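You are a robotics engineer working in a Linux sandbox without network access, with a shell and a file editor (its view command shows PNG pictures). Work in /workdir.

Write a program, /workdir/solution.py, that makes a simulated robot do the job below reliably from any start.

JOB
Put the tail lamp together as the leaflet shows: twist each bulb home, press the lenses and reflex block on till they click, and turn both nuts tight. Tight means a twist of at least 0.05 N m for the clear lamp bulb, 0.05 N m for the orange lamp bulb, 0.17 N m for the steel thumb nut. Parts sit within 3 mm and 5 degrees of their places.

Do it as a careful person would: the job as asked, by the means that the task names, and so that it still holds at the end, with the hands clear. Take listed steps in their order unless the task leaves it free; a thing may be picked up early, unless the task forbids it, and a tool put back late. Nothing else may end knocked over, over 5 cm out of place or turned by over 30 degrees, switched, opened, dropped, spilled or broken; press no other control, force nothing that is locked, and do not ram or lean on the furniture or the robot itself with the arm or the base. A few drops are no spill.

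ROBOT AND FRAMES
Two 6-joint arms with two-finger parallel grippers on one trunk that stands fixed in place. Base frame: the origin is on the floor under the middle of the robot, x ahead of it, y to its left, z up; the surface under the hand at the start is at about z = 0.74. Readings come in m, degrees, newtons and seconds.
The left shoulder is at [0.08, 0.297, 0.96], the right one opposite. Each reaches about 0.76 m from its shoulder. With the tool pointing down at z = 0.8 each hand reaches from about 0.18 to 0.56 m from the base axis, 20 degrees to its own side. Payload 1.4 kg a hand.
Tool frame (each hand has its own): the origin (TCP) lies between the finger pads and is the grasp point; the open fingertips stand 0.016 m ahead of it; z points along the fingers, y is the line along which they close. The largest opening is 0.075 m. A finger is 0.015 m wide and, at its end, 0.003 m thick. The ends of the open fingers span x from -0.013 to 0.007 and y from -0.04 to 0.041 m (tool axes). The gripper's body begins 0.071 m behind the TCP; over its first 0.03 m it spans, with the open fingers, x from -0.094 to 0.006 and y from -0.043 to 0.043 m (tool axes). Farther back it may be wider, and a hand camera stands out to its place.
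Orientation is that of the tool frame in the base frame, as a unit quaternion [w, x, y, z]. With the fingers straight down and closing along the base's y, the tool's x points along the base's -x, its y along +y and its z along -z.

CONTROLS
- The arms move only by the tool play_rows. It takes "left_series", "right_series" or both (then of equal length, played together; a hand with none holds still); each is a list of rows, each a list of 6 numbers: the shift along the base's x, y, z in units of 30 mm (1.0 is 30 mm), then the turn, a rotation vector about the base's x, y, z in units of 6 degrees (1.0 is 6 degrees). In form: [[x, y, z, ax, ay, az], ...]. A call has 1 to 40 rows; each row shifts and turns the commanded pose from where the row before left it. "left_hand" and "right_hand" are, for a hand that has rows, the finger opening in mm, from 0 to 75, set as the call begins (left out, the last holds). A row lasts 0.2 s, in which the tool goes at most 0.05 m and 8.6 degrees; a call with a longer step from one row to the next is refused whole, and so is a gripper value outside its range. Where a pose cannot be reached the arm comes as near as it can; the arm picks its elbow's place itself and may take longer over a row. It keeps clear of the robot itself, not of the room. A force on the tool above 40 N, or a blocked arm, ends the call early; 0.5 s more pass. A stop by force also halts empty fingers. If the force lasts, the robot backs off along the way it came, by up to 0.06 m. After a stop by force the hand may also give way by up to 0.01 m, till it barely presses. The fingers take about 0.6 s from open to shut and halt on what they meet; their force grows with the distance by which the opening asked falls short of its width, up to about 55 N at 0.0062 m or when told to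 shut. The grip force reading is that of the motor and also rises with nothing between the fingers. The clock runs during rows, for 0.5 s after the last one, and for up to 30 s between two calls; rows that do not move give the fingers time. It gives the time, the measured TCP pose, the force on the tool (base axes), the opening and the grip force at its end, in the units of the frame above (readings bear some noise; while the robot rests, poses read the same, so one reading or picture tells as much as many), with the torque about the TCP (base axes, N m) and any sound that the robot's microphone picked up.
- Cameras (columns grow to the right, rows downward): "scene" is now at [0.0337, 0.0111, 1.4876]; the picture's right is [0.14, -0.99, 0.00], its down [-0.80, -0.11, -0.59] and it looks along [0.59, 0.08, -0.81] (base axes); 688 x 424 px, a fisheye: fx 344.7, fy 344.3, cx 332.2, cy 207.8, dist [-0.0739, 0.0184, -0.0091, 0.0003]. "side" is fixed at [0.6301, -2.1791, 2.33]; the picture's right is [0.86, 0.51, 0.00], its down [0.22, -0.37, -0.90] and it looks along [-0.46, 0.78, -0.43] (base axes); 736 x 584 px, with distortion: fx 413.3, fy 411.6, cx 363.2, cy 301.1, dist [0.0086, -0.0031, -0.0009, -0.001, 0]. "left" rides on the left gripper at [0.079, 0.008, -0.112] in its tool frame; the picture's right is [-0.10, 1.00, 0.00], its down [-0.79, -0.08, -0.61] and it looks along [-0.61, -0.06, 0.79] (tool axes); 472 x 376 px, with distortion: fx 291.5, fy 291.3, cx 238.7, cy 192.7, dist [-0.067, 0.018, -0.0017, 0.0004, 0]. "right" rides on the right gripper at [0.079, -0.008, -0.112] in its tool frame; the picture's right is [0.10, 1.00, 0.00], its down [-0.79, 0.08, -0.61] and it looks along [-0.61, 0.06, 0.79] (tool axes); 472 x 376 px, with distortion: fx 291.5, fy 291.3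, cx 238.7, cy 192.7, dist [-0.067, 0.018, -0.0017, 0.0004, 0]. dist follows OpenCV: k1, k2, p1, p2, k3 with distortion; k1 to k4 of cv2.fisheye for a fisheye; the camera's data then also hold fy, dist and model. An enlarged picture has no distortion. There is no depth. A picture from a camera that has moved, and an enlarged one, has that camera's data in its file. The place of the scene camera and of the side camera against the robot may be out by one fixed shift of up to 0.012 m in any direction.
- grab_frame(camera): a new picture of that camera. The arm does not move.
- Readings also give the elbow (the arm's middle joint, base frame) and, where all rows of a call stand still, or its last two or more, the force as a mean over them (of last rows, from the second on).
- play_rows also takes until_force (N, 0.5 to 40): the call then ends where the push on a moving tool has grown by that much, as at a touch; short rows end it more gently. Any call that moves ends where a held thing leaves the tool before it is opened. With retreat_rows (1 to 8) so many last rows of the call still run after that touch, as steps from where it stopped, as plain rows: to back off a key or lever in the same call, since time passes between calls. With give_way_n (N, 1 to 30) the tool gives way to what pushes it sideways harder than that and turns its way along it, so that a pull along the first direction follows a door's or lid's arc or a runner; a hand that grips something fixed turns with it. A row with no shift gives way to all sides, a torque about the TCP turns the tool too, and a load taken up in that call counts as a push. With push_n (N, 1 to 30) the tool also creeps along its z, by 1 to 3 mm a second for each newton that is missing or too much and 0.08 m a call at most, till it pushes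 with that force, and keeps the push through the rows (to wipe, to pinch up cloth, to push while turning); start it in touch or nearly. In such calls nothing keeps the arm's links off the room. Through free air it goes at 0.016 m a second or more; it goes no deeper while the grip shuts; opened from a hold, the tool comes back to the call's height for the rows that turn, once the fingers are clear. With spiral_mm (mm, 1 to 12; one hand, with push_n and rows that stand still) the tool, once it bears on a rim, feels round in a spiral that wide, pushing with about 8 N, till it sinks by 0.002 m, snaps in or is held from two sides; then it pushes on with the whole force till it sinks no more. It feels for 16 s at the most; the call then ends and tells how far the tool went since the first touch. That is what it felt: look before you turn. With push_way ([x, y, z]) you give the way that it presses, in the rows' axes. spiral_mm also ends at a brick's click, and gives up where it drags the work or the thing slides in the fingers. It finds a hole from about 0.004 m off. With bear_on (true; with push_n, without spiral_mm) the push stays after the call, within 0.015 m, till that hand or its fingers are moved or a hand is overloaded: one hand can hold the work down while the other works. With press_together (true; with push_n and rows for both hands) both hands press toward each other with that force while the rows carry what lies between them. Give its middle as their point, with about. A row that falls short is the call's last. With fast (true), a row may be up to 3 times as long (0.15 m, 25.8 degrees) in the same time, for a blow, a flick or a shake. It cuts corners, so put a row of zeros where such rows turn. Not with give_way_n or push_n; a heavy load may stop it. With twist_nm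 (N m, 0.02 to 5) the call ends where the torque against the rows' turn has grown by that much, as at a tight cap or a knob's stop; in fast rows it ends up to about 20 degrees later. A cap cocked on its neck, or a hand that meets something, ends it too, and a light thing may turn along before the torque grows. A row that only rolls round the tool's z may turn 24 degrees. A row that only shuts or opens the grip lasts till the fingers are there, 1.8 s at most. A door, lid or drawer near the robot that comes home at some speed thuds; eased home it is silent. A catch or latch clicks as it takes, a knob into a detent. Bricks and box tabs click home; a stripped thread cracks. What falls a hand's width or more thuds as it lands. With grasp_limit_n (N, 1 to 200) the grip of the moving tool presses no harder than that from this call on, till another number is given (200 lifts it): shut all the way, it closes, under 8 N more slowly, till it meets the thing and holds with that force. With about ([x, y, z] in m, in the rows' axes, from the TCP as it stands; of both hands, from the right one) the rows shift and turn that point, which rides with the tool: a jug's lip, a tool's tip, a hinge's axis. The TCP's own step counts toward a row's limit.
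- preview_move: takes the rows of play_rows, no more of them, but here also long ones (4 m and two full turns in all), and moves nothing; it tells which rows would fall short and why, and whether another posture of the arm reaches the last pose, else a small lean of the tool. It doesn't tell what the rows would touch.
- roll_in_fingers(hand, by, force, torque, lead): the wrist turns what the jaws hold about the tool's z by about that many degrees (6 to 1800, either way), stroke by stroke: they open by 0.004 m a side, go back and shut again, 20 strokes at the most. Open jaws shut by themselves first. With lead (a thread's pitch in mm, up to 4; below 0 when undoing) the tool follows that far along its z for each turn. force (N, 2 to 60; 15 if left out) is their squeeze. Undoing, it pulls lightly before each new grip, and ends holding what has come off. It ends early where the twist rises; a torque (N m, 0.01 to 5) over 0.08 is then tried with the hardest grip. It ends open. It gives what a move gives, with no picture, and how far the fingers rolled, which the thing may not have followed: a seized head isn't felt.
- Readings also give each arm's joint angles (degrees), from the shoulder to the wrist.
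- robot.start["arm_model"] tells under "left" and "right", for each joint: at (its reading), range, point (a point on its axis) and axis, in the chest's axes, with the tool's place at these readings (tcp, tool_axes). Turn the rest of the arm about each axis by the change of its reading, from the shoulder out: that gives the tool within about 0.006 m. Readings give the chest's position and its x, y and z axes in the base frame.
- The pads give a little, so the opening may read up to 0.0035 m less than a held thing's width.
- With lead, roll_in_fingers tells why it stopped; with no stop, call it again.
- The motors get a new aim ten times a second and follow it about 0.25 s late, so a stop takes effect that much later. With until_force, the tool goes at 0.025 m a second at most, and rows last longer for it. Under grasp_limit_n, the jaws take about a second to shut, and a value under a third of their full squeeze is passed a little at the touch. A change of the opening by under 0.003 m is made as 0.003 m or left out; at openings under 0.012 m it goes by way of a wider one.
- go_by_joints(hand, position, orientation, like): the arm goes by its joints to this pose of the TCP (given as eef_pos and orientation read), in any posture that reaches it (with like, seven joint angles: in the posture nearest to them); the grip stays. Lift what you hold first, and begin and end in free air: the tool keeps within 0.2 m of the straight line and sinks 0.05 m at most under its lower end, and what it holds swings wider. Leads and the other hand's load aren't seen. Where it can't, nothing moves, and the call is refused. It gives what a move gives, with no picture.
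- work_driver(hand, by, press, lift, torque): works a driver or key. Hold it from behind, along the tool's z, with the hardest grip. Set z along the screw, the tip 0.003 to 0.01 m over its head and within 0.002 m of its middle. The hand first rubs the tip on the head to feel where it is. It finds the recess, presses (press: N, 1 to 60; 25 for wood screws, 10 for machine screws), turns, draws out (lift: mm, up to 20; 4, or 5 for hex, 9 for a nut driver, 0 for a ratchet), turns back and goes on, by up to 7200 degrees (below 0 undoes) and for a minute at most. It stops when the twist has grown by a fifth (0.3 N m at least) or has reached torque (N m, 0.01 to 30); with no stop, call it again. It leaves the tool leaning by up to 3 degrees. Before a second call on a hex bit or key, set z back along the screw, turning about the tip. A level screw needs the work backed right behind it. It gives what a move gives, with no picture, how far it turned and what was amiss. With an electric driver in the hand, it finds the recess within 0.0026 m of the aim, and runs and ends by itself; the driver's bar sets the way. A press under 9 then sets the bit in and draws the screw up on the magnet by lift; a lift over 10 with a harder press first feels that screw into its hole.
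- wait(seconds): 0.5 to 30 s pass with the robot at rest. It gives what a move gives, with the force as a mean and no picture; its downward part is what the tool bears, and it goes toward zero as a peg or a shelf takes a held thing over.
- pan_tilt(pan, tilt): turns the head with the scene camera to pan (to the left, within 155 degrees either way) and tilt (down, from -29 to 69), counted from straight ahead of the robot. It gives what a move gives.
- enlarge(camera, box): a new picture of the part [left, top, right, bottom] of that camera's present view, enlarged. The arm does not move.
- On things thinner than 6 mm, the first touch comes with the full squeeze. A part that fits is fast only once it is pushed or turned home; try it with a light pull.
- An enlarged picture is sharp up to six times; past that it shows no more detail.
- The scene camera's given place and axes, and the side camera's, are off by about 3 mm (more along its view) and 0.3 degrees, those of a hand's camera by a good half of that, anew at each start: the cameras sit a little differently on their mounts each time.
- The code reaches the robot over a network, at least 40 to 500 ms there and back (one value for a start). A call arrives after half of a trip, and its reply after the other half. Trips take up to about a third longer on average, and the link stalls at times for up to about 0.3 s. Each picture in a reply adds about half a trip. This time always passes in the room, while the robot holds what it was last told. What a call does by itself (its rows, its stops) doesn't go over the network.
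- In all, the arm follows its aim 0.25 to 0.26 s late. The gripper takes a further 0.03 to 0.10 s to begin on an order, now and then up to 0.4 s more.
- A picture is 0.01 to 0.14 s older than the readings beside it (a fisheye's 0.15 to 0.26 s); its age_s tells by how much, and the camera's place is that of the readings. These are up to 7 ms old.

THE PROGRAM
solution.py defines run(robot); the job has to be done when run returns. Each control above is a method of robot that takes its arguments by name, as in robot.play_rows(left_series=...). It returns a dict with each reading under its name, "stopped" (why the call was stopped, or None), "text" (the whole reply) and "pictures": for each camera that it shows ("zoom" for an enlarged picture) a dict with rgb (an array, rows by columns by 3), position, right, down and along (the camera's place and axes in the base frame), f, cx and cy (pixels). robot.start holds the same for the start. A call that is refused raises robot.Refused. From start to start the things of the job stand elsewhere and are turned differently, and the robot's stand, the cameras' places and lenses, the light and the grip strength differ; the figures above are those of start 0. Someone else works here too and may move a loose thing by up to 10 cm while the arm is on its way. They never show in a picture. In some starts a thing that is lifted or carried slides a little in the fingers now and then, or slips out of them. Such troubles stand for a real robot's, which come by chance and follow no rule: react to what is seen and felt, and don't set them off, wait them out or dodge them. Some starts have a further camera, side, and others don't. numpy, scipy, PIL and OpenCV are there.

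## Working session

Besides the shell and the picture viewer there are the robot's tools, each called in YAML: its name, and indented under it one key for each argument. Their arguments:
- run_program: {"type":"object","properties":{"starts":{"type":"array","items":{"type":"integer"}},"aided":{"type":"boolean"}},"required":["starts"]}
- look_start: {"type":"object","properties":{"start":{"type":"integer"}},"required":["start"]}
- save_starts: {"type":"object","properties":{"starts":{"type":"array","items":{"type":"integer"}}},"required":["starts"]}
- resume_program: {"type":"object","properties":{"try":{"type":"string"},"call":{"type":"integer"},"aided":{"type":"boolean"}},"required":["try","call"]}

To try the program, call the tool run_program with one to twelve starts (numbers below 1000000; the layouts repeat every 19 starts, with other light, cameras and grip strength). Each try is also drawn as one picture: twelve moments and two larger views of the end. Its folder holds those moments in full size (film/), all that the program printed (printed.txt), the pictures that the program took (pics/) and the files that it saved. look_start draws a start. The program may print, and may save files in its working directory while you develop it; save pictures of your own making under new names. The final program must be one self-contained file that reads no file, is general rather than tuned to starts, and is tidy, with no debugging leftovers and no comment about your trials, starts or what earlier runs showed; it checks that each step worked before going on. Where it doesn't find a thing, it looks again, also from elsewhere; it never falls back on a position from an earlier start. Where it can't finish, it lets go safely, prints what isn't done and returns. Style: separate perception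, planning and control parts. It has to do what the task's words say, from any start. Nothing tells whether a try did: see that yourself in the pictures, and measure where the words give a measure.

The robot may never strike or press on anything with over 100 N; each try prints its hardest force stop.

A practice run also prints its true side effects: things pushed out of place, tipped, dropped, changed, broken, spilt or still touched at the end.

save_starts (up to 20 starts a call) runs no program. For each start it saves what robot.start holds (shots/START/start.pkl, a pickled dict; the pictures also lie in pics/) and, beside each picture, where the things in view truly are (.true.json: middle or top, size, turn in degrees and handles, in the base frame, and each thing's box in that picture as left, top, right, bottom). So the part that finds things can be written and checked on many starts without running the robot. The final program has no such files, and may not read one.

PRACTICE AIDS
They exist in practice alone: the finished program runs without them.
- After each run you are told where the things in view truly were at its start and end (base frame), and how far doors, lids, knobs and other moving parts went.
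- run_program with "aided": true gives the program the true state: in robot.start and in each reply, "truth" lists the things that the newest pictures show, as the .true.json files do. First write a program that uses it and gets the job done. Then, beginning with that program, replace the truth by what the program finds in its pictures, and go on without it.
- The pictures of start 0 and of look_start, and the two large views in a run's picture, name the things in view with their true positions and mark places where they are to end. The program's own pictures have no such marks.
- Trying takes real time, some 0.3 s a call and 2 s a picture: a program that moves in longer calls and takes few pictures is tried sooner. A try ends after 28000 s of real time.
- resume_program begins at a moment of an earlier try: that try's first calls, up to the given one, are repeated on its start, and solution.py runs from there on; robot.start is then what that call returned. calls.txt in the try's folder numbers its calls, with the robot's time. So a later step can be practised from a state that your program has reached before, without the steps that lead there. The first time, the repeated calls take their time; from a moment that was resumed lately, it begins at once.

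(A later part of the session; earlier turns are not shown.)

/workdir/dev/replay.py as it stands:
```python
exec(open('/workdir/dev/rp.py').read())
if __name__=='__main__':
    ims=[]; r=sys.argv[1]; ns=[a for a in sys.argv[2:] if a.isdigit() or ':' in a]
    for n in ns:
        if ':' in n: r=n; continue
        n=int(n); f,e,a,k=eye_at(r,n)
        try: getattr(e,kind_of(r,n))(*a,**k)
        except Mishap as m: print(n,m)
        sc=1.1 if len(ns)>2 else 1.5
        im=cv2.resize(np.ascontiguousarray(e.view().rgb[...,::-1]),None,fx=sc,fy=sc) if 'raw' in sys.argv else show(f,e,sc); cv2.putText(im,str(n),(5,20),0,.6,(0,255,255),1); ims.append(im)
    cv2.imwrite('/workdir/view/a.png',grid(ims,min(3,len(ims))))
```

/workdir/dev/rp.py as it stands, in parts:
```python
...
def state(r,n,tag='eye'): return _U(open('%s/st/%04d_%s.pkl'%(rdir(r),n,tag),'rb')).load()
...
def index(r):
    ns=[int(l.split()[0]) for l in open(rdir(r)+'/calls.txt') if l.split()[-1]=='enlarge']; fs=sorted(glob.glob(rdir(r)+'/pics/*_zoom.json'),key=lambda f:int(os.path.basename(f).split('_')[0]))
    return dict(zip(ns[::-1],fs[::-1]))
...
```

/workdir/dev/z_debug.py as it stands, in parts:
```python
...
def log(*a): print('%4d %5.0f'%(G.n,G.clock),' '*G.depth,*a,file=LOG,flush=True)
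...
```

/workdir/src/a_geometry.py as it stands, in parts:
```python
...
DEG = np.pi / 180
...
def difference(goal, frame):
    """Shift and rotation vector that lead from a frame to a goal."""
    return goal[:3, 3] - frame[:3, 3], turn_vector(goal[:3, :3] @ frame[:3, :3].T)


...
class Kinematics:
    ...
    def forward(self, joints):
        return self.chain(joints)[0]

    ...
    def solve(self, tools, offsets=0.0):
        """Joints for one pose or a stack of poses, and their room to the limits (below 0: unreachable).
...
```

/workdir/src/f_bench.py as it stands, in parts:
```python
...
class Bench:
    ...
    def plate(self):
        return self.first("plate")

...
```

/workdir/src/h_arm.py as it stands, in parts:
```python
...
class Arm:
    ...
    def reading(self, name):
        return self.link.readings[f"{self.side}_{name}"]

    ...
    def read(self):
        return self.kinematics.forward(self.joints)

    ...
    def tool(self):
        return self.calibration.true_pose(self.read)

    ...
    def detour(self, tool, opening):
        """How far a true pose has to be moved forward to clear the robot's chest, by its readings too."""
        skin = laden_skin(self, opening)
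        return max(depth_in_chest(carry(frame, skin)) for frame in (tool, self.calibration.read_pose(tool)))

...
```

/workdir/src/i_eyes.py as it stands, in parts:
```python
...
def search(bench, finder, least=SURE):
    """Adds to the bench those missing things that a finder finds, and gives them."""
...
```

```bash
cd /workdir && grep -nE "^ *(1253|1254|1255|1256|1257|1258|1259|1260)\b" runs/056_start300020/calls.txt | cut -c1-300; cat dev/rp.py | head -60; grep -n "^125[4-9] " runs/056_start300020/log.txt | cut -c1-400
```

```text
1253:1253 1919.9 s play_rows
1254:1254 1925.4 s play_rows
1255:1255 1926.5 s play_rows
1256:1256 1929.6 s play_rows
1257:1257 1929.8 s enlarge
1258:1258 1931.1 s play_rows
1259:1259 1932.8 s play_rows
1260:1260 1933.7 s go_by_joints
exec(open('/workdir/dev/lib.py').read())
import types
_shapes={('S',k):v for k,v in SHAPES.items()}; _shapes.update({('F',k):v for k,v in FINGERS.items()}); _shapes.update({('O',0):OPEN_FINGERS,('P',0):PALM})
class _U(pickle.Unpickler):
    def persistent_load(s,k): return None if k[0]=='R' else _shapes[k]
    def find_class(s,m,n): return globals()[n] if m=='sol' else super().find_class(m,n)
def rdir(r): return glob.glob('/workdir/runs/%s'%r.replace(':','_start'))[0]
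def state(r,n,tag='eye'): return _U(open('%s/st/%04d_%s.pkl'%(rdir(r),n,tag),'rb')).load()
def picture(r,n):
    f=index(r)[n]; p=json.load(open(f)); p['rgb']=cv2.imread(f[:-4]+'png')[...,::-1]; return p
@functools.cache
def index(r):
    ns=[int(l.split()[0]) for l in open(rdir(r)+'/calls.txt') if l.split()[-1]=='enlarge']; fs=sorted(glob.glob(rdir(r)+'/pics/*_zoom.json'),key=lambda f:int(os.path.basename(f).split('_')[0]))
    return dict(zip(ns[::-1],fs[::-1]))
def eye_at(r,n):
    """fitter, eye, args of the picture taken in call n"""
    f,e,a,k=state(r,n-1); p=picture(r,n); e.camera.view=lambda frame,*a,**k: View(p,frame); return f,e,a,k
def show(f,e,k=1.5):
    A=e.arm; v=e.view(); held=[A.held.at(A.tool@A.grip)] if A.held else []
    im=overlay(v,[t for t in f.bench.things if t is not A.held],A.screens()+held,k)
    return overlay(v,held,A.screens(),k,(0,0,255),im) if held else im
def kind_of(r,n):
    return next(l.split()[2] for l in open(rdir(r)+'/log.txt') if l[:4].strip()==str(n) and l.split()[2] in('locate','inspect'))
def scene_at(r,n):
    """fitter whose overseer replays the pictures after call n"""
    f=state(r,n,'scene'); ks=iter(sorted(k for k in index(r) if k>n)); f.overseer.camera.view=lambda frame,*a,**k: View(picture(r,next(ks)),frame); return f
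740:1254  1925    stroke (False, 76) lag -0.7 op 19.6 [0.01, 0.0, 0.04]
741:1257  1930    locate l plate x1 sup 0.80/0.76 n317 [ 1.9 -0.4  0.5] [ 0.1  0.1 -0.1] slide [-1.2  0.2  0.   0.3]  
742:1258  1931    close_in -> [-0.2  0.2 -1.7] [-0.3  1.9  0.1]
743:1258  1931   MISHAP something is in the left hand's way
```

```bash
cd /workdir && cat > /tmp/a.py <<'EOF'
exec(open('/workdir/dev/rp.py').read())
np.set_printoptions(precision=1,suppress=True)
r='056:300020'
for n in (1199,1209,1219,1229,1231,1237,1239,1241,1247,1249,1251,1257):
    try: f,e,a,k=state(r,n-1)
    except Exception as ex: print(n,'none'); continue
    A=e.arm
    d=difference(A.kinematics.forward(A.aim),A.read)
    print(n,'tool',A.tool[:3,3]*1000,'aim-read',d[0]*1000,d[1]/DEG,'detour %.1f'%(A.detour(A.tool,A.opening)*1000),'aim',A.aim/DEG,'j',A.joints/DEG, 'room %.1f'%(A.solve(A.tool)[1]/DEG))
print(A.kinematics.__dict__.keys())
EOF
python /tmp/a.py; sed -n 95,157p src/a_geometry.py
```

```text
1199 none
1209 none
1219 none
1229 tool [318.4 276.8 791.9] aim-read [ 1.8  2.  -1.8] [0.2 0.3 0.7] detour 1.4 aim [  0.8   0.3 160.2 -15.8 -12.6  16.9] j [  0.6  -0.7 160.7 -15.4 -13.1  17.3] room 10.5
1231 tool [318.  279.2 787.5] aim-read [ 3.7  1.3 -0.2] [ 0.2 -0.2  0.8] detour 1.5 aim [  1.    1.2 160.3 -16.7 -12.8  17.1] j [  1.    0.4 160.8 -16.1 -13.3  17.7] room 10.5
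1237 tool [317.9 276.2 791.9] aim-read [ 2.3  2.4 -2. ] [ 0.1 -0.1  0.5] detour 1.8 aim [  0.7   0.3 160.3 -15.9 -12.8  16.9] j [  0.3  -0.8 160.5 -14.8 -12.9  17. ] room 10.8
1239 tool [317.6 279.  786.8] aim-read [4.3 1.  0.1] [-0.  -0.4  0.4] detour 1.9 aim [  0.9   1.4 160.4 -17.2 -12.8  17. ] j [  0.7   0.6 161.  -16.5 -12.9  17.2] room 10.5
1241 tool [319.6 276.7 788.8] aim-read [4.9 1.9 0.3] [-0.  -0.6  0.8] detour 0.2 aim [  0.6   1.3 160.  -17.2 -12.3  16.2] j [  0.3   0.6 160.4 -16.1 -12.5  16.6] room 10.9
1247 tool [315.1 275.8 789.3] aim-read [5.  2.  0.5] [-0.1 -0.6  0.9] detour 3.9 aim [  0.2   0.2 160.5 -16.1 -12.4  16.5] j [ -0.2  -0.5 160.9 -15.2 -12.6  16.9] room 10.4
1249 tool [316.9 277.6 787.1] aim-read [8.3 1.5 2.2] [-0.2 -1.3  0.7] detour 3.1 aim [  0.1   1.2 160.7 -18.2 -11.8  15.5] j [ -0.3   0.4 161.3 -16.8 -11.8  15.9] room 10.5
1251 tool [316.7 277.9 787.4] aim-read [11.5  0.9  3.7] [-0.3 -1.9  0.7] detour 2.8 aim [ -0.1   1.2 159.8 -17.5 -11.7  15.4] j [ -0.4   0.4 160.7 -15.6 -11.7  15.8] room 11.1
1257 tool [310.5 277.  787.1] aim-read [9.6 0.6 2.7] [-0.4 -1.5  0.6] detour 8.0 aim [ -0.3   0.1 161.  -16.8 -12.1  16. ] j [ -0.6  -0.7 161.7 -15.2 -12.   16.4] room 10.1
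dict_keys(['mirror', 'root'])
    LOW = np.array([-140.0, -86, 12, -87, -86, -116]) * DEG
    HIGH = np.array([140.0, 116, 172, 87, 86, 116]) * DEG

    def __init__(self, side):
        self.mirror = 1.0 if side == "left" else -1.0
        self.root = np.array([0.06, 0.3 * self.mirror, 0.96])

    def within_limits(self, joints, margin):
        return np.clip(joints, self.LOW + margin, self.HIGH - margin)

    def chain(self, joints):
        """Tool pose, and a point and the axis of each joint."""
        yaw, shoulder, elbow, pitch, swing, roll = joints
        out = np.array([np.cos(yaw), np.sin(yaw), 0.0])
        across = np.array([-out[1], out[0], 0.0])

        def ray(angle):
            return np.sin(angle) * out + np.cos(angle) * EZ

        lead = ray(shoulder + elbow + pitch)
        hinge = ray(shoulder + elbow + pitch + np.pi / 2)
        points = np.cumsum([self.root, self.OUTSET * out, self.UPPER * ray(shoulder),
                            self.FORE * ray(shoulder + elbow + self.FORE_BEND),
                            self.WRIST * lead, np.zeros(3)], axis=0)
        z = np.cos(swing) * lead + np.sin(swing) * across
        level = np.cos(swing) * across - np.sin(swing) * lead
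        rotation = np.stack([np.cos(roll) * hinge + np.sin(roll) * level,
                             np.cos(roll) * level - np.sin(roll) * hinge, z], axis=1)
        axes = np.array([EZ, across, across, across, -hinge, z])
        return pose(points[5] + rotation @ self.TOOL, rotation), points, axes

    def forward(self, joints):
        return self.chain(joints)[0]

    def jacobian(self, joints):
        tool, points, axes = self.chain(joints)
        return np.hstack([np.cross(axes, tool[:3, 3] - points), axes]).T

    def solve(self, tools, offsets=0.0):
        """Joints for one pose or a stack of poses, and their room to the limits (below 0: unreachable).

        offsets tells by how much the joints stand beyond their readings."""
        rotation = tools[..., :3, :3]
        x, z = rotation[..., 0], rotation[..., 2]
        wrist = tools[..., :3, 3] - rotation @ self.TOOL - self.root
        yaw = np.arctan2(wrist[..., 1], wrist[..., 0])
        cos, sin = np.cos(yaw), np.sin(yaw)
        swing = np.arcsin(np.clip(z[..., 1] * cos - z[..., 0] * sin, -1, 1))
        lead = np.arctan2(z[..., 0] * cos + z[..., 1] * sin, z[..., 2]) % (2 * np.pi)
        hinge = np.stack([np.cos(lead) * cos, np.cos(lead) * sin, -np.sin(lead)], axis=-1)
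        roll = np.arctan2(-np.sum(rotation[..., 1] * hinge, -1), np.sum(x * hinge, -1))
        out = np.hypot(wrist[..., 0], wrist[..., 1]) - self.OUTSET - self.WRIST * np.sin(lead)
        up = wrist[..., 2] - self.WRIST * np.cos(lead)
        span = np.hypot(out, up)
        bend = np.arccos(np.clip((span ** 2 - self.UPPER ** 2 - self.FORE ** 2)
                                 / (2 * self.UPPER * self.FORE), -1, 1))
        shoulder = np.arctan2(out, up) - np.arctan2(self.FORE * np.sin(bend),
                                                    self.UPPER + self.FORE * np.cos(bend))
        elbow = bend - self.FORE_BEND
        joints = np.stack([yaw, shoulder, elbow, lead - shoulder - elbow, swing, roll], axis=-1)
        room = np.minimum(joints - offsets - self.LOW, self.HIGH - joints + offsets).min(axis=-1)
        stretch = np.minimum(self.UPPER + self.FORE - span, 0) * 10
        return joints, np.minimum(room, (bend - 20 * DEG) / 2 + stretch)
```

```bash
cd /workdir && cat > /tmp/a.py <<'EOF'
exec(open('/workdir/dev/rp.py').read())
np.set_printoptions(precision=1,suppress=True)
r='056:300020'
for n in sorted(k for k in index(r) if 1110<k<1400):
    try: f,e,a,k=state(r,n-1)
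    except Exception as ex: continue
    A=e.arm
    d=difference(A.kinematics.forward(A.aim),A.read)
    print(n,'tool',A.tool[:3,3]*1000,'aim-read',d[0]*1000,d[1]/DEG,'detour %.1f'%(A.detour(A.tool,A.opening)*1000),'F',np.array(A.reading('ft_force')), 'plate',f.bench.plate.position*1000)
f,e,a,k=state(r,1256); print(f.link.readings.get('text'))
EOF
python /tmp/a.py; cat dev/z_debug.py | head -80
```

```text
1111 tool [332.8 283.  812.8] aim-read [2.9 0.6 1.3] [-0.1 -0.3  0.7] detour 0.0 F [1.  0.7 0.7] plate [427.7 139.4 740. ]
1113 tool [333.7 283.6 792.2] aim-read [2.4 0.3 1. ] [-0.2 -0.3  0.6] detour 0.0 F [0.  0.3 1.1] plate [427.7 139.4 740. ]
1119 tool [332.5 283.8 794.8] aim-read [ 0.5 -0.3 -2.2] [-0.3  0.2  0.3] detour 0.0 F [2. 0. 1.] plate [427.5 139.6 740. ]
1121 tool [329.8 283.4 789.6] aim-read [ 3.1 -0.1 -0.1] [-0.3 -0.3  0.3] detour 0.0 F [ 0.6 -0.5  1.4] plate [427.2 140.  740. ]
1123 tool [331.7 283.3 791.8] aim-read [ 3.3  0.2 -0.4] [-0.3 -0.1  0.7] detour 0.0 F [ 0.3 -0.2 -1.6] plate [427. 140. 740.]
1129 tool [330.8 282.6 793.8] aim-read [ 1.3  1.  -1.4] [0.  0.3 0.9] detour 0.0 F [1.6 0.4 0. ] plate [427.1 140.  740. ]
1131 tool [330.7 284.  789.6] aim-read [2.5 0.5 0.5] [-0.3 -0.3  0.8] detour 0.0 F [-1.   0.5  1.9] plate [426.9 139.9 740. ]
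1137 tool [329.5 283.3 794.1] aim-read [ 2.2  0.2 -1.9] [-0.1 -0.   0.4] detour 0.0 F [0.  0.8 0.6] plate [426.9 140.  740. ]
1139 tool [329.5 283.7 788.5] aim-read [4.7 0.2 0.8] [-0.2 -0.4  0.6] detour 0.0 F [-1.6 -0.1  1.3] plate [426.9 140.1 740. ]
1141 tool [336.2 283.2 793.6] aim-read [ 0.6  0.9 -1.7] [-0.   0.2  0.8] detour 0.0 F [ 0.3 -0.6 -0.4] plate [427.  140.2 740. ]
1147 tool [330.4 282.7 792.9] aim-read [ 1.9  1.2 -0.9] [0.  0.  1.1] detour 0.0 F [0.1 0.5 0.3] plate [427. 140. 740.]
1149 tool [330.7 284.4 788.8] aim-read [3.3 0.5 1.3] [-0.1 -0.5  0.8] detour 0.0 F [-2.1  0.8  0.4] plate [426.8 140.  740. ]
1151 tool [330.3 283.8 791.2] aim-read [4.2 0.4 1.2] [-0.2 -0.7  0.7] detour 0.0 F [-0.8 -0.5  0.1] plate [426.7 140.3 740. ]
1157 tool [329.4 282.5 793.2] aim-read [ 1.5  0.9 -1.5] [-0.   0.2  0.8] detour 0.0 F [ 0.5  0.7 -0.7] plate [426.5 140.2 740. ]
1159 tool [329.9 283.2 789.2] aim-read [1.9 0.7 0.1] [ 0.  -0.1  0.5] detour 0.0 F [-0.7  1.5  0.3] plate [426.  139.8 740. ]
1165 tool [329.2 281.7 792.9] aim-read [ 0.6  0.9 -1.3] [0.1 0.3 1. ] detour 0.0 F [ 1.   0.9 -1.1] plate [425.8 139.7 740. ]
1167 tool [328.1 283.1 788.4] aim-read [2.5 0.6 1. ] [-0.2 -0.3  1.1] detour 0.0 F [-1.4 -0.8  0.7] plate [425.7 139.7 740. ]
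1169 tool [331.8 282.9 793.1] aim-read [ 0.1  0.5 -1.6] [-0.2  0.1  1.1] detour 0.0 F [0.6 0.  0. ] plate [425.3 139.8 740. ]
1175 tool [327.3 281.4 792.7] aim-read [ 1.9  1.3 -1.3] [ 0.1 -0.1  0.9] detour 0.0 F [ 0.9  1.6 -0.3] plate [425.2 139.7 740. ]
1177 tool [327.8 283.  788.8] aim-read [2.4 0.6 0.2] [-0.2 -0.1  0.7] detour 0.0 F [0.4 1.  1.2] plate [424.8 139.7 740. ]
1183 tool [326.8 281.  792.3] aim-read [ 1.   1.2 -1.2] [-0.2  0.2  0.8] detour 0.0 F [ 0.   1.  -0.5] plate [424.5 139.7 740. ]
1185 tool [324.4 282.2 788.2] aim-read [3.4 0.9 0.9] [-0.1 -0.5  0.9] detour 0.0 F [-0.3  0.   0.9] plate [424.  139.7 740. ]
1187 tool [327.3 281.6 791.9] aim-read [ 2.5  0.9 -0.9] [-0.1  0.1  1. ] detour 0.0 F [-4.  -0.9  1. ] plate [423.8 139.6 740. ]
1193 tool [324.6 281.  792.6] aim-read [ 1.9  0.8 -1.7] [-0.   0.1  0.5] detour 0.0 F [1.5 1.  0.6] plate [423.7 139.6 740. ]
1195 tool [322.8 280.7 787.9] aim-read [3.3 0.7 0.4] [-0.  -0.1  0.6] detour 0.0 F [0.3 0.  0.6] plate [422.5 139.2 740. ]
1197 tool [323.1 279.7 789.5] aim-read [3.7 1.5 0.8] [ 0.  -0.3  0.7] detour 0.0 F [ 0.  -0.3 -0.9] plate [422.1 139.1 740. ]
1203 tool [322.6 279.1 792. ] aim-read [ 0.6  1.1 -1.3] [-0.1  0.2  0.6] detour 0.0 F [ 0.7  1.  -0.3] plate [421.9 139.1 740. ]
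1205 tool [320.1 280.7 787.5] aim-read [2.4 0.2 1. ] [-0.2 -0.4  0.6] detour 0.0 F [-0.6 -0.2  1.4] plate [421.4 139.1 740. ]
1207 tool [323.2 278.9 791.3] aim-read [ 0.8  0.9 -0.6] [-0.3 -0.1  0.5] detour 0.0 F [ 1.1  1.2 -1.7] plate [421.2 139.1 740. ]
1213 tool [318.7 277.3 791.7] aim-read [ 2.6  2.3 -1.2] [-0.4  0.2  0.5] detour 1.2 F [ 1.3  0.9 -1.3] plate [421.2 139.  740. ]
1215 tool [320.5 281.3 787.9] aim-read [ 2.9 -0.   0.4] [-0.4  0.   0.4] detour 0.0 F [-1.9 -1.   0.3] plate [420.6 138.8 740. ]
1221 tool [317.5 277.3 790.8] aim-read [ 2.7  2.  -0.5] [-0.3  0.1  0.6] detour 2.3 F [ 0.6  0.7 -0.1] plate [420.4 139.  740. ]
1223 tool [319.1 279.7 787.3] aim-read [3.5 0.9 1.5] [-0.4 -0.2  0.6] detour 0.5 F [-2.2 -0.6  1.6] plate [420.2 138.7 740. ]
1229 tool [318.4 276.8 791.9] aim-read [ 1.8  2.  -1.8] [0.2 0.3 0.7] detour 1.4 F [ 1.8  1.4 -0.4] plate [420.  138.8 740. ]
1231 tool [318.  279.2 787.5] aim-read [ 3.7  1.3 -0.2] [ 0.2 -0.2  0.8] detour 1.5 F [-0.4  0.   1.6] plate [419.7 138.7 740. ]
1237 tool [317.9 276.2 791.9] aim-read [ 2.3  2.4 -2. ] [ 0.1 -0.1  0.5] detour 1.8 F [ 1.  -0.2 -1.2] plate [419.4 138.6 740. ]
1239 tool [317.6 279.  786.8] aim-read [4.3 1.  0.1] [-0.  -0.4  0.4] detour 1.9 F [-0.8 -1.6  0.4] plate [418.6 138.4 740. ]
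1241 tool [319.6 276.7 788.8] aim-read [4.9 1.9 0.3] [-0.  -0.6  0.8] detour 0.2 F [ 0.   0.4 -1.4] plate [418.2 138.4 740. ]
1247 tool [315.1 275.8 789.3] aim-read [5.  2.  0.5] [-0.1 -0.6  0.9] detour 3.9 F [-1.5  0.7  3.6] plate [418.1 138.4 740. ]
1249 tool [316.9 277.6 787.1] aim-read [8.3 1.5 2.2] [-0.2 -1.3  0.7] detour 3.1 F [-2.9  1.9  2.9] plate [417.2 138.2 740. ]
1251 tool [316.7 277.9 787.4] aim-read [11.5  0.9  3.7] [-0.3 -1.9  0.7] detour 2.8 F [-4.6  2.5  2.6] plate [417.2 138.4 740. ]
1257 tool [310.5 277.  787.1] aim-read [9.6 0.6 2.7] [-0.4 -1.5  0.6] detour 8.0 F [-1.6  1.6  2. ] plate [417.  138.6 740. ]
1273 tool [309.4 277.6 826.2] aim-read [ 1.5 -0.6  1.4] [-0.3 -0.4 -0.4] detour 0.0 F [1.2 1.  0.9] plate [413.8 137.9 740. ]
1275 tool [310.9 276.8 810.3] aim-read [ 1.3 -0.6  0.6] [-0.2 -0.4  0. ] detour 0.0 F [-0.1 -1.   1.3] plate [413.9 138.2 740. ]
1277 tool [311.2 277.4 807.8] aim-read [ 1.6 -0.6  0.3] [-0.2 -0.4 -0.1] detour 0.0 F [ 0.3 -0.3  0.8] plate [414.  138.1 740. ]
1279 tool [311.2 277.7 787.8] aim-read [ 1.7 -1.   1.1] [-0.3 -0.5 -0.2] detour 0.0 F [ 0.5 -1.   0.5] plate [414.  138.2 740. ]
1281 tool [311.7 275.7 789. ] aim-read [1.5 0.  0.5] [-0.  -0.4  0.1] detour 0.0 F [ 0.7  0.9 -1.7] plate [414.5 137.8 740. ]
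1287 tool [310.7 275.4 790.2] aim-read [ 1.3  1.2 -1. ] [0.3 0.2 0.4] detour 0.0 F [-0.2  0.7  0. ] plate [414.9 137.6 740. ]
1289 tool [312.9 278.  786.8] aim-read [1.4 0.2 0.6] [ 0.2 -0.2  0.2] detour 0.0 F [-0.7 -1.6  4.1] plate [415.2 137.5 740. ]
1295 tool [312.4 276.5 789.9] aim-read [ 0.8  0.5 -0.8] [0.1 0.  0.2] detour 0.0 F [ 2.1  0.4 -0.3] plate [415.4 137.6 740. ]
1297 tool [312.3 276.8 786.9] aim-read [1.6 0.4 0.5] [ 0.1 -0.1 -0.1] detour 0.0 F [-0.1 -0.5  0.7] plate [415.5 137.4 740. ]
1303 tool [312.9 276.8 789.6] aim-read [ 0.2 -0.1 -0.7] [-0.1  0.2 -0. ] detour 0.0 F [-2.7 -0.8  1.1] plate [415.6 137.5 740. ]
1305 tool [311.7 276.2 785.7] aim-read [2.2 0.6 1.6] [-0.1 -0.3  0. ] detour 0.0 F [-0.1  0.1  1.6] plate [416.  137.6 740. ]
1307 tool [316.9 277.7 790.9] aim-read [-0.8 -0.2 -1.5] [-0.1  0.3 -0.2] detour 0.0 F [-3.3 -1.6  0.9] plate [416.3 137.6 740. ]
1313 tool [313.3 276.  789.7] aim-read [ 0.8  1.1 -1. ] [0.3 0.2 0.4] detour 0.0 F [-0.2  0.8 -0.1] plate [416.3 137.6 740. ]
1315 tool [312.7 277.7 785.9] aim-read [2.5 0.4 0.9] [-0.1 -0.4  0.2] detour 0.0 F [-2.9  0.8  0.8] plate [416.3 137.3 740. ]
1317 tool [315.8 277.6 788.2] aim-read [ 1.3 -0.4  0.6] [-0.1 -0.4 -0. ] detour 0.0 F [-0.6 -0.2 -1.2] plate [416.5 137.3 740. ]
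1323 tool [313.9 276.2 789.5] aim-read [ 0.2  0.3 -1. ] [ 0.   0.1 -0.2] detour 0.0 F [1.8 0.  1. ] plate [416.5 137.2 740. ]
1325 tool [312.4 277.1 785.2] aim-read [ 2.2 -0.1  1.5] [-0.  -0.4 -0.1] detour 0.0 F [-1.4 -0.4  0.7] plate [416.7 137.3 740. ]
1327 tool [316.6 276.  790. ] aim-read [ 0.4  0.6 -1. ] [ 0.1 -0.1 -0.2] detour 0.0 F [ 1.2  1.  -2. ] plate [416.8 137.2 740. ]
1333 tool [314.4 275.8 789.7] aim-read [ 0.5  0.9 -1.4] [ 0.2  0.2 -0.2] detour 0.0 F [ 1.3  1.2 -1.4] plate [416.7 137.  740. ]
1335 tool [313.  276.6 785. ] aim-read [2.4 1.  1.1] [ 0.3 -0.4  0.1] detour 0.0 F [-0.1 -0.7  1.5] plate [416.7 137.  740. ]
1337 tool [317.6 277.4 789.1] aim-read [ 0.   0.4 -0.5] [-0.1  0.1 -0.2] detour 0.0 F [ 0.  -0.7 -1.4] plate [416.8 137.  740. ]
1343 tool [315.4 276.1 788.4] aim-read [-0.2  0.7 -0.3] [ 0.2  0.4 -0.1] detour 0.0 F [ 4.4  2.8 -2. ] plate [416.8 136.9 740. ]
1349 tool [314.7 275.2 788.9] aim-read [-0.   1.1 -0.8] [ 0.1  0.2 -0. ] detour 0.0 F [-0.6  1.1  1.6] plate [416.7 136.8 740. ]
1351 tool [312.6 276.7 783.9] aim-read [1.9 0.5 2.4] [-0.  -0.4 -0.3] detour 0.0 F [-0.2 -1.1  1.4] plate [416.7 136.6 740. ]
1353 tool [316.8 276.1 789.2] aim-read [-0.7  0.   0.3] [-0.  -0.1 -0.1] detour 0.0 F [-0.2 -0.8 -0.6] plate [416.7 136.5 740. ]
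1359 tool [314.2 274.8 788.2] aim-read [ 0.1  1.2 -0.4] [ 0.   0.2 -0. ] detour 0.0 F [ 4.4  2.8 -2.5] plate [416.7 136.6 740. ]
1365 tool [314.  274.9 787. ] aim-read [0.8 1.3 0.8] [ 0.1 -0.1  0.1] detour 0.0 F [-0.8 -0.2 -1.7] plate [416.8 136.6 740. ]
1371 tool [314.4 273.9 786.6] aim-read [0.2 1.9 1. ] [ 0.1 -0.2 -0. ] detour 0.0 F [ 1.7  0.6 -0.1] plate [417.  136.4 740. ]
1377 tool [315.4 274.3 786.5] aim-read [-0.4  1.5  0.9] [0.5 0.1 0.2] detour 0.0 F [ 0.3  0.3 -0.3] plate [417.1 136.4 740. ]
1383 tool [315.3 274.5 787. ] aim-read [-0.4  1.2  0.2] [ 0.   0.1 -0.2] detour 0.0 F [ 0.   0.6 -5.5] plate [417.  136.2 740. ]
1389 tool [314.6 274.3 786.6] aim-read [-0.4  1.   0.4] [ 0.1 -0.1 -0.2] detour 0.0 F [1.8 2.5 0. ] plate [416.7 136.1 740. ]
1397 tool [313.8 273.8 787. ] aim-read [ 0.4  1.4 -0.2] [ 0.3 -0.  -0.4] detour 0.0 F [ 3.2  1.1 -0.3] plate [416.8 136.2 740. ]
clock: 1929.6
left_eef_pos: [0.3123, 0.2745, 0.7901]
left_orientation: [0.303, 0.172, 0.936, -0.059]
left_ft_force: [-1.6, 1.6, 2.0]
left_wrist_torque: [-0.09, -0.04, -0.02]
left_opening: 0.0303
left_gripper_force: 0.0
left_joint angles: [0.8, -0.8, 0.0, 161.6, -15.0, 78.1, -16.4]
left_elbow: [0.0769, 0.3002, 1.2242]
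right_eef_pos: [0.0564, -0.5714, 0.9871]
right_orientation: [0.036, 0.696, 0.716, -0.04]
right_ft_force: [0.0, -1.2, -0.2]
right_wrist_torque: [0.01, -0.01, -0.03]
right_opening: 0.0573
right_gripper_force: 0.0
right_joint angles: [-90.4, 3.7, 0.0, 98.4, 71.7, 90.1, -2.0]
right_elbow: [0.06, -0.337, 1.223]
left joints allow a turn about the tool's z of: [100.0, -140.0]
chest position: [-0.0001, -0.0001, 0.96]
chest axes: [[1.0, 0.0, 0.0], [0.0, 1.0, 0.0], [0.0, 0.0, 1.0]]
head pan, tilt: [0.0, 60.1]
import os, sys, time, pickle, types, traceback, glob, re
np.set_printoptions(precision=1,suppress=True,linewidth=220); cv2.setNumThreads(1)
LOG=open('log.txt','w'); G=types.SimpleNamespace(n=0,clock=0,truth=[],depth=0,t0=time.time(),fitter=None,last=None)
def log(*a): print('%4d %5.0f'%(G.n,G.clock),' '*G.depth,*a,file=LOG,flush=True)
_shapes={('S',k):v for k,v in SHAPES.items()}; _shapes.update({('F',k):v for k,v in FINGERS.items()}); _shapes.update({('O',0):OPEN_FINGERS,('P',0):PALM})
_mod=types.ModuleType('sol'); sys.modules['sol']=_mod
for _k,_v in list(globals().items()):
    if isinstance(_v,type) and _v.__module__==Thing.__module__ and _v is not Thing: _v.__module__='sol'; setattr(_mod,_k,_v)
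Thing.__module__='sol'; _mod.Thing=Thing
class _P(pickle.Pickler):
    def persistent_id(s,o):
        if isinstance(o,Shape): return next(k for k,v in _shapes.items() if v is o)
        if o is G.robot: return ('R',0)
class _U(pickle.Unpickler):
    def persistent_load(s,k): return G.robot if k[0]=='R' else _shapes[k]
def wrapm(cls,name,before=None,after=None):
    f=getattr(cls,name)
    def g(self,*a,**k):
        if before: before(self,*a,**k); G.depth+=1
        try: r=f(self,*a,**k)
        except Mishap as e:
            if after: after(self,e,*a,**k)
            raise
        finally:
            if before: G.depth-=1
        if after: after(self,r,*a,**k)
        return r
    setattr(cls,name,g)
def _called(self,r,name,**k):
    G.n+=1
    if isinstance(r,Exception): log('REFUSED',r); return
    G.clock=r.get('clock',G.clock)
    if r.get('truth') and name in('enlarge','grab_frame'): G.truth=r['truth']['things'] if isinstance(r['truth'],dict) else r['truth']
    if r.get('stopped') or r.get('heard') or 'out of reach' in r['text']: log('!!',(r.get('stopped') or '')[:70],r.get('heard',''),[l for l in r['text'].split('\n') if 'out of reach' in l])
wrapm(Link,'call',None,_called)
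def truth(thing,pos=None):
    if not G.truth: return ''
    pos=thing.middle if pos is None else pos; c=[x for x in G.truth if x['name'].endswith(thing.kind)]; pl=[x for x in G.truth if x['name'].endswith('plate')]
    if not c: return ''
    x=min(c,key=lambda x:np.linalg.norm(np.array(x['centre'])-pos))
    if np.linalg.norm(np.array(x['centre'])-pos)>.05: return 'T far'
    if pl and thing.kind!='plate':
        P=G.fitter.bench.plate.frame; y=pl[0]['yaw']*DEG; y=heading(P)+wrap(y-heading(P),np.pi)
        return 'T%s tilt %s est%s'%(carry(inverse(pose([*pl[0]['centre'][:2],TABLE],turn(EZ*y))),x['centre'])*1e3,x['tilt'],carry(inverse(P),pos)*1e3)
    return 'T%s yaw %s'%(np.array(x['centre'])*1e3,x['yaw'])
_align=align; FITS=[]
def align(view,things,screens,leeways,searches=1):
    f=_align(view,things,screens,leeways,searches); FITS.append((f,leeways)); return f
def _dump(tag,o):
    os.makedirs('st',exist_ok=True); _P(open('st/%04d_%s.pkl'%(G.n,tag),'wb')).dump(o)
def _slim():
    r=G.fitter.link.readings
    for k in('pictures','truth','arm_model'): r.pop(k,None)
    return G.fitter
_view=Camera.view
def _v(self,frame,point=None,width=None):
    v=_view(self,frame,point,width); G.last=v; return v
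Camera.view=_v
def _loc0(self,*a,**k): FITS.clear(); G.tool=self.arm.tool; G.grip=self.arm.grip; _dump('eye',(_slim(),self,a,k))
def _loc(self,r,focus,*a,**k):
    fo=self.bench.lamp if focus is self.bench.plate else [focus]; f,L=max(FITS,key=lambda x:x[0].support()+.3*x[0].support(fo)); A=self.arm; d,w=difference(A.tool,G.tool); B=turn(-EZ*A.joints[0])
    log('locate',A.side[0],focus.kind,'x%d sup %.2f/%.2f n%d'%(len(FITS),f.support(),f.support(fo),f.sought(fo)),B@d*1e3,B@w/DEG,'slide',(L[1].root@L[1].state)[[0,1,2,5]]/[MM,MM,MM,DEG],truth(focus) if a or k else '','FAIL' if isinstance(r,Exception) else '')
    print(G.n,A.side[0],f.support(),f.sought(),*A.aim,*A.joints,*A.tool[:3,3],*turn_vector(A.tool[:3,:3]),A.held is not None,file=CAL,flush=True)
wrapm(HandEye,'locate',_loc0,_loc); CAL=open('cal.txt','w')
def _ins(self,r,*a,**k):
    A=self.arm; d,w=difference(A.grip,G.grip); m=A.held.shape.middle
    log('inspect',A.held.kind,'x%d sup %.2f'%(len(FITS),max(f.support() for f,_ in FITS)),(carry(A.grip,m)-carry(G.grip,m))*1e3,w/DEG,'op %.1f'%(A.opening*1e3),truth(A.held,carry(A.tool@A.grip,m)),'FAIL' if r else '')
wrapm(HandEye,'inspect',_loc0,_ins)
wrapm(HandEye,'learn_mount',None,lambda s,r:log('mount',s.mount[:3,3]*1e3,'%.2f'%FITS[-1][0].support()))
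def _lean(T): return round(float(np.arctan2(-T[2,0],-T[2,2])/DEG))
wrapm(Hand,'pick',lambda s,h:log('PICK',s.arm.side,h.thing.colour,h.thing.kind,h.thing.middle*1e3,'lean',_lean(h.thing.frame@h.take),'>',_lean(h.place@h.leave),h.seat.name if h.seat else h.place[:2,3]*1e3,'cost %.1f'%h.cost,'q',s.arm.solve(h.thing.frame@h.take)[0]/DEG))
for _n in('insert','put_down','press','twist','calibrate','check_seated','seat_rim','drag','_pass_mouth','_stir'):
    if hasattr(Hand,_n): wrapm(Hand,_n,lambda s,*a,_n=_n,**k:log(_n.upper(),s.arm.side,*[x.name for x in a if isinstance(x,Seat)],*['lean %.0f %.0f..%.0f'%(x.lean/DEG,x.start/DEG,x.end/DEG) for x in a if isinstance(x,Stroke)]))
def _ci(s,r,focus,local,heights,tol,spot=PAD,**k):
    A=s.arm; g=focus.frame@local; log('close_in ->',turn(-EZ*A.joints[0])@(carry(A.tool,spot)-carry(g,spot))*1e3,difference(A.tool,g)[1]/DEG)
wrapm(Hand,'close_in',None,_ci)
wrapm(Hand,'_stroke',None,lambda s,r,*a,**k:log('stroke',r if isinstance(r,Exception) else (r[0],round(r[1]/DEG)),'lag %.1f op %.1f'%(s.arm.lag/DEG,s.arm.opening*1e3),s.arm.reading('wrist_torque')))
wrapm(Arm,'push',None,lambda s,r,t,spot,f,**k:log('press' if f[-1][2]<-9 else 'push',np.array(f[-1]),turn(-EZ*s.joints[0])@(carry(s.tool,spot)-carry(np.reshape(t,(-1,4,4))[-1],spot))*1e3,s.reading('ft_force')))
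for _n in('take_stock','look_anew'): wrapm(Overseer,_n,lambda s:(setattr(G,'n0',G.n),_dump('scene',_slim())),lambda s,r,_n=_n:log(_n,'calls',G.n-G.n0,'missing',s.bench.missing(),'head',s.camera.frame[:3,3]*1e3,'real %.0f cpu %.0f'%(time.time()-G.t0,time.process_time())))
wrapm(Bench,'forget',lambda s,t:log('FORGET',t.colour,t.kind,t.middle*1e3))
```

```bash
cd /workdir && grep -n "TWIST" runs/056_start300020/log.txt; python dev/replay.py 056:300020 1229 1247 1251 1257
```

```text
176: 311   458   TWIST left TURN bulb lean 10 32..-76
209: 359   557   TWIST left TAIL bulb lean 15 24..-84
248: 413   656   TWIST left BACK bulb lean 10 28..-80
297: 487   782   TWIST left STOP bulb lean 10 40..-68
665:1107  1702   TWIST left left nut lean 35 -20..-96
746:1271  1941   TWIST left left nut lean 35 -36..-100
850:1476  2230   TWIST left right nut lean 35 32..-100
```

View /workdir/view/a.png

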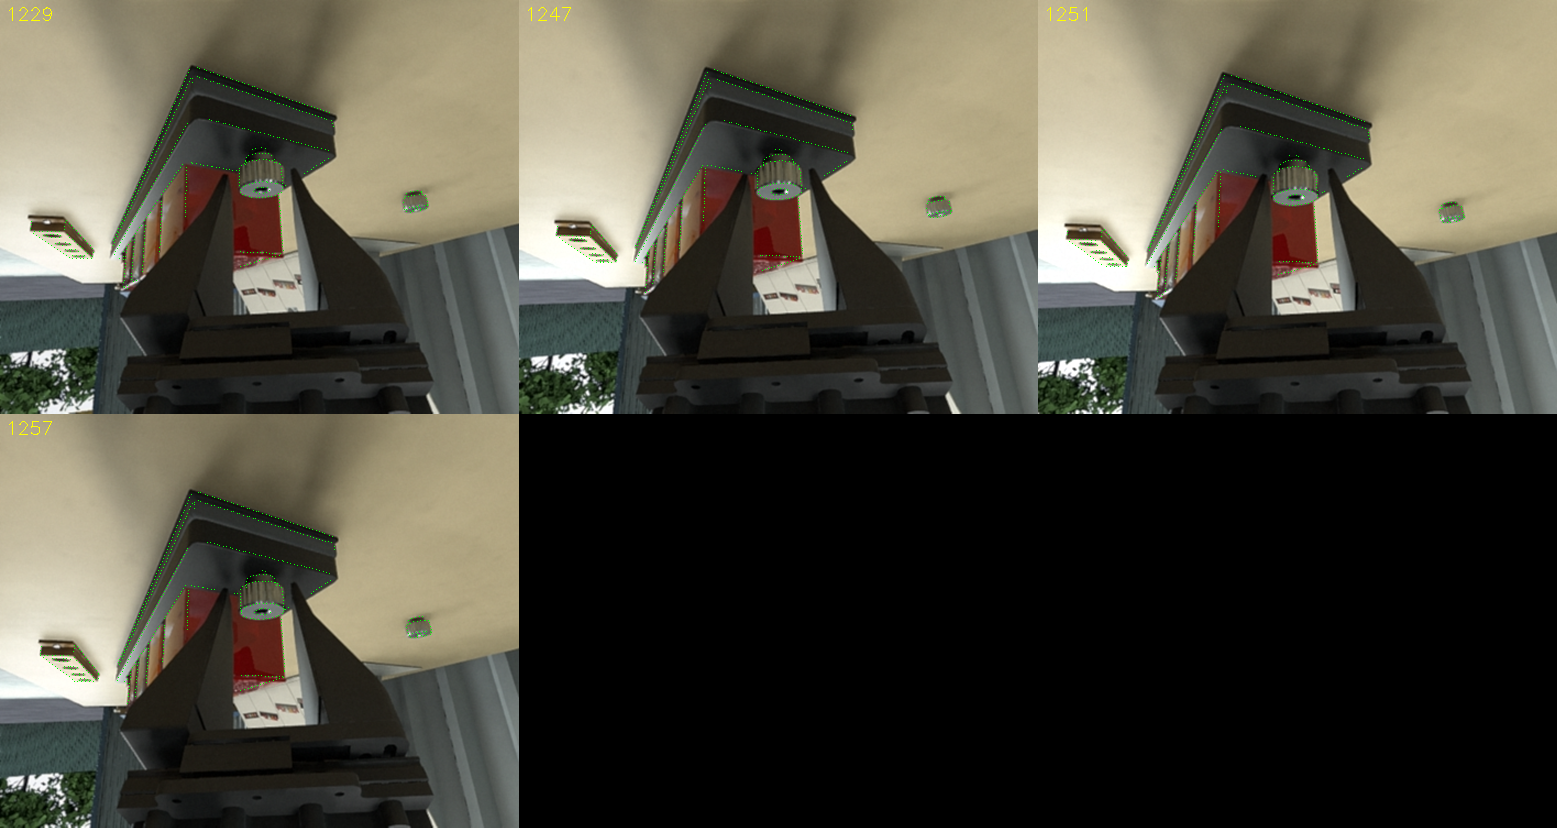

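```bash
cd /workdir && cat > /tmp/b.py <<'EOF'
import re,glob,numpy as np
rows=[];N=0
for f in sorted(glob.glob('runs/04[6-9]_*/log.txt')+glob.glob('runs/05*/log.txt')):
    ctx=''
    L=open(f).read().split('\n')
    for i,l in enumerate(L):
        m=re.search(r'(PICK|CALIBRATE|INSERT|TWIST|PRESS|DRAG|CHECK_SEATED|PUT_DOWN)',l)
        if m: ctx=m.group(1)
        m=re.search(r'locate (\w) (\w+) x(\d) sup ([\d.]+)/([\d.]+) n(\d+) \[([^\]]*)\] \[([^\]]*)\] slide \[([^\]]*)\]',l)
        if m and ctx!='CALIBRATE':
            N+=1
            d=np.array(m.group(7).split(),float)
            if np.linalg.norm(d)>10 or int(m.group(3))==5 and np.linalg.norm(d)>7:
                nxt=next((x for x in L[i+1:i+14] if 'MISHAP' in x),'')
                print(f.split('/')[1][:16],l[:4],ctx,m.group(2),'x'+m.group(3),m.group(4),m.group(5),'n'+m.group(6),'%.0f'%np.linalg.norm(d),re.sub(' +',' ',m.group(9)),'|',nxt[:4],nxt[19:70])
print(N)
EOF
python /tmp/b.py | tail -70
```

```text
047_start171 1079 PICK nut x5 0.78 0.78 n55 14  5.9 1.1 0. -7.5 | 1083  the fingers missed the nut
047_start171 1081 PICK nut x2 0.89 0.89 n75 13 -0.6 -0. 0. -0.  | 1083  the fingers missed the nut
047_start200  689 PICK lens x2 0.92 0.92 n130 12  0.5 -0.5 0. 1.8 |  692  something is in the right hand's way
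049_start238  404 INSERT plate x2 0.87 0.86 n976 10  0.1 -0. 0. 0.  |  
049_start238  731 PICK lens x2 0.85 0.85 n108 13  0.5 -0.6 0. 0.3 |  740  something is in the right hand's way
049_start257  659 INSERT plate x2 0.85 0.82 n71 11  0.6 -0.2 0. -0.  |  
049_start257  850 INSERT plate x2 0.96 0.95 n219 13 0.2 0.5 0. 0.3 |  
056_start300020  776 PICK lens x5 0.72 0.73 n109 18  2.8 -2.6 0. -4.  |  788  the fingers do not get to the lens
056_start300020  778 PICK lens x2 0.93 0.93 n139 15  0.6 -0.5 0. 1.9 |  788  the fingers do not get to the lens
056_start600005  604 PICK lens x5 0.75 0.75 n105 28 -1.8 7.7 0. 0.1 |  618  the fingers missed the lens
056_start600005  606 PICK lens x5 0.73 0.74 n154 11  0.3 -0.6 0. 0.3 |  618  the fingers missed the lens
056_start600005  612 PICK lens x5 0.74 0.74 n154 12  0.4 -0. 0. 0.  |  618  the fingers missed the lens
24937
```

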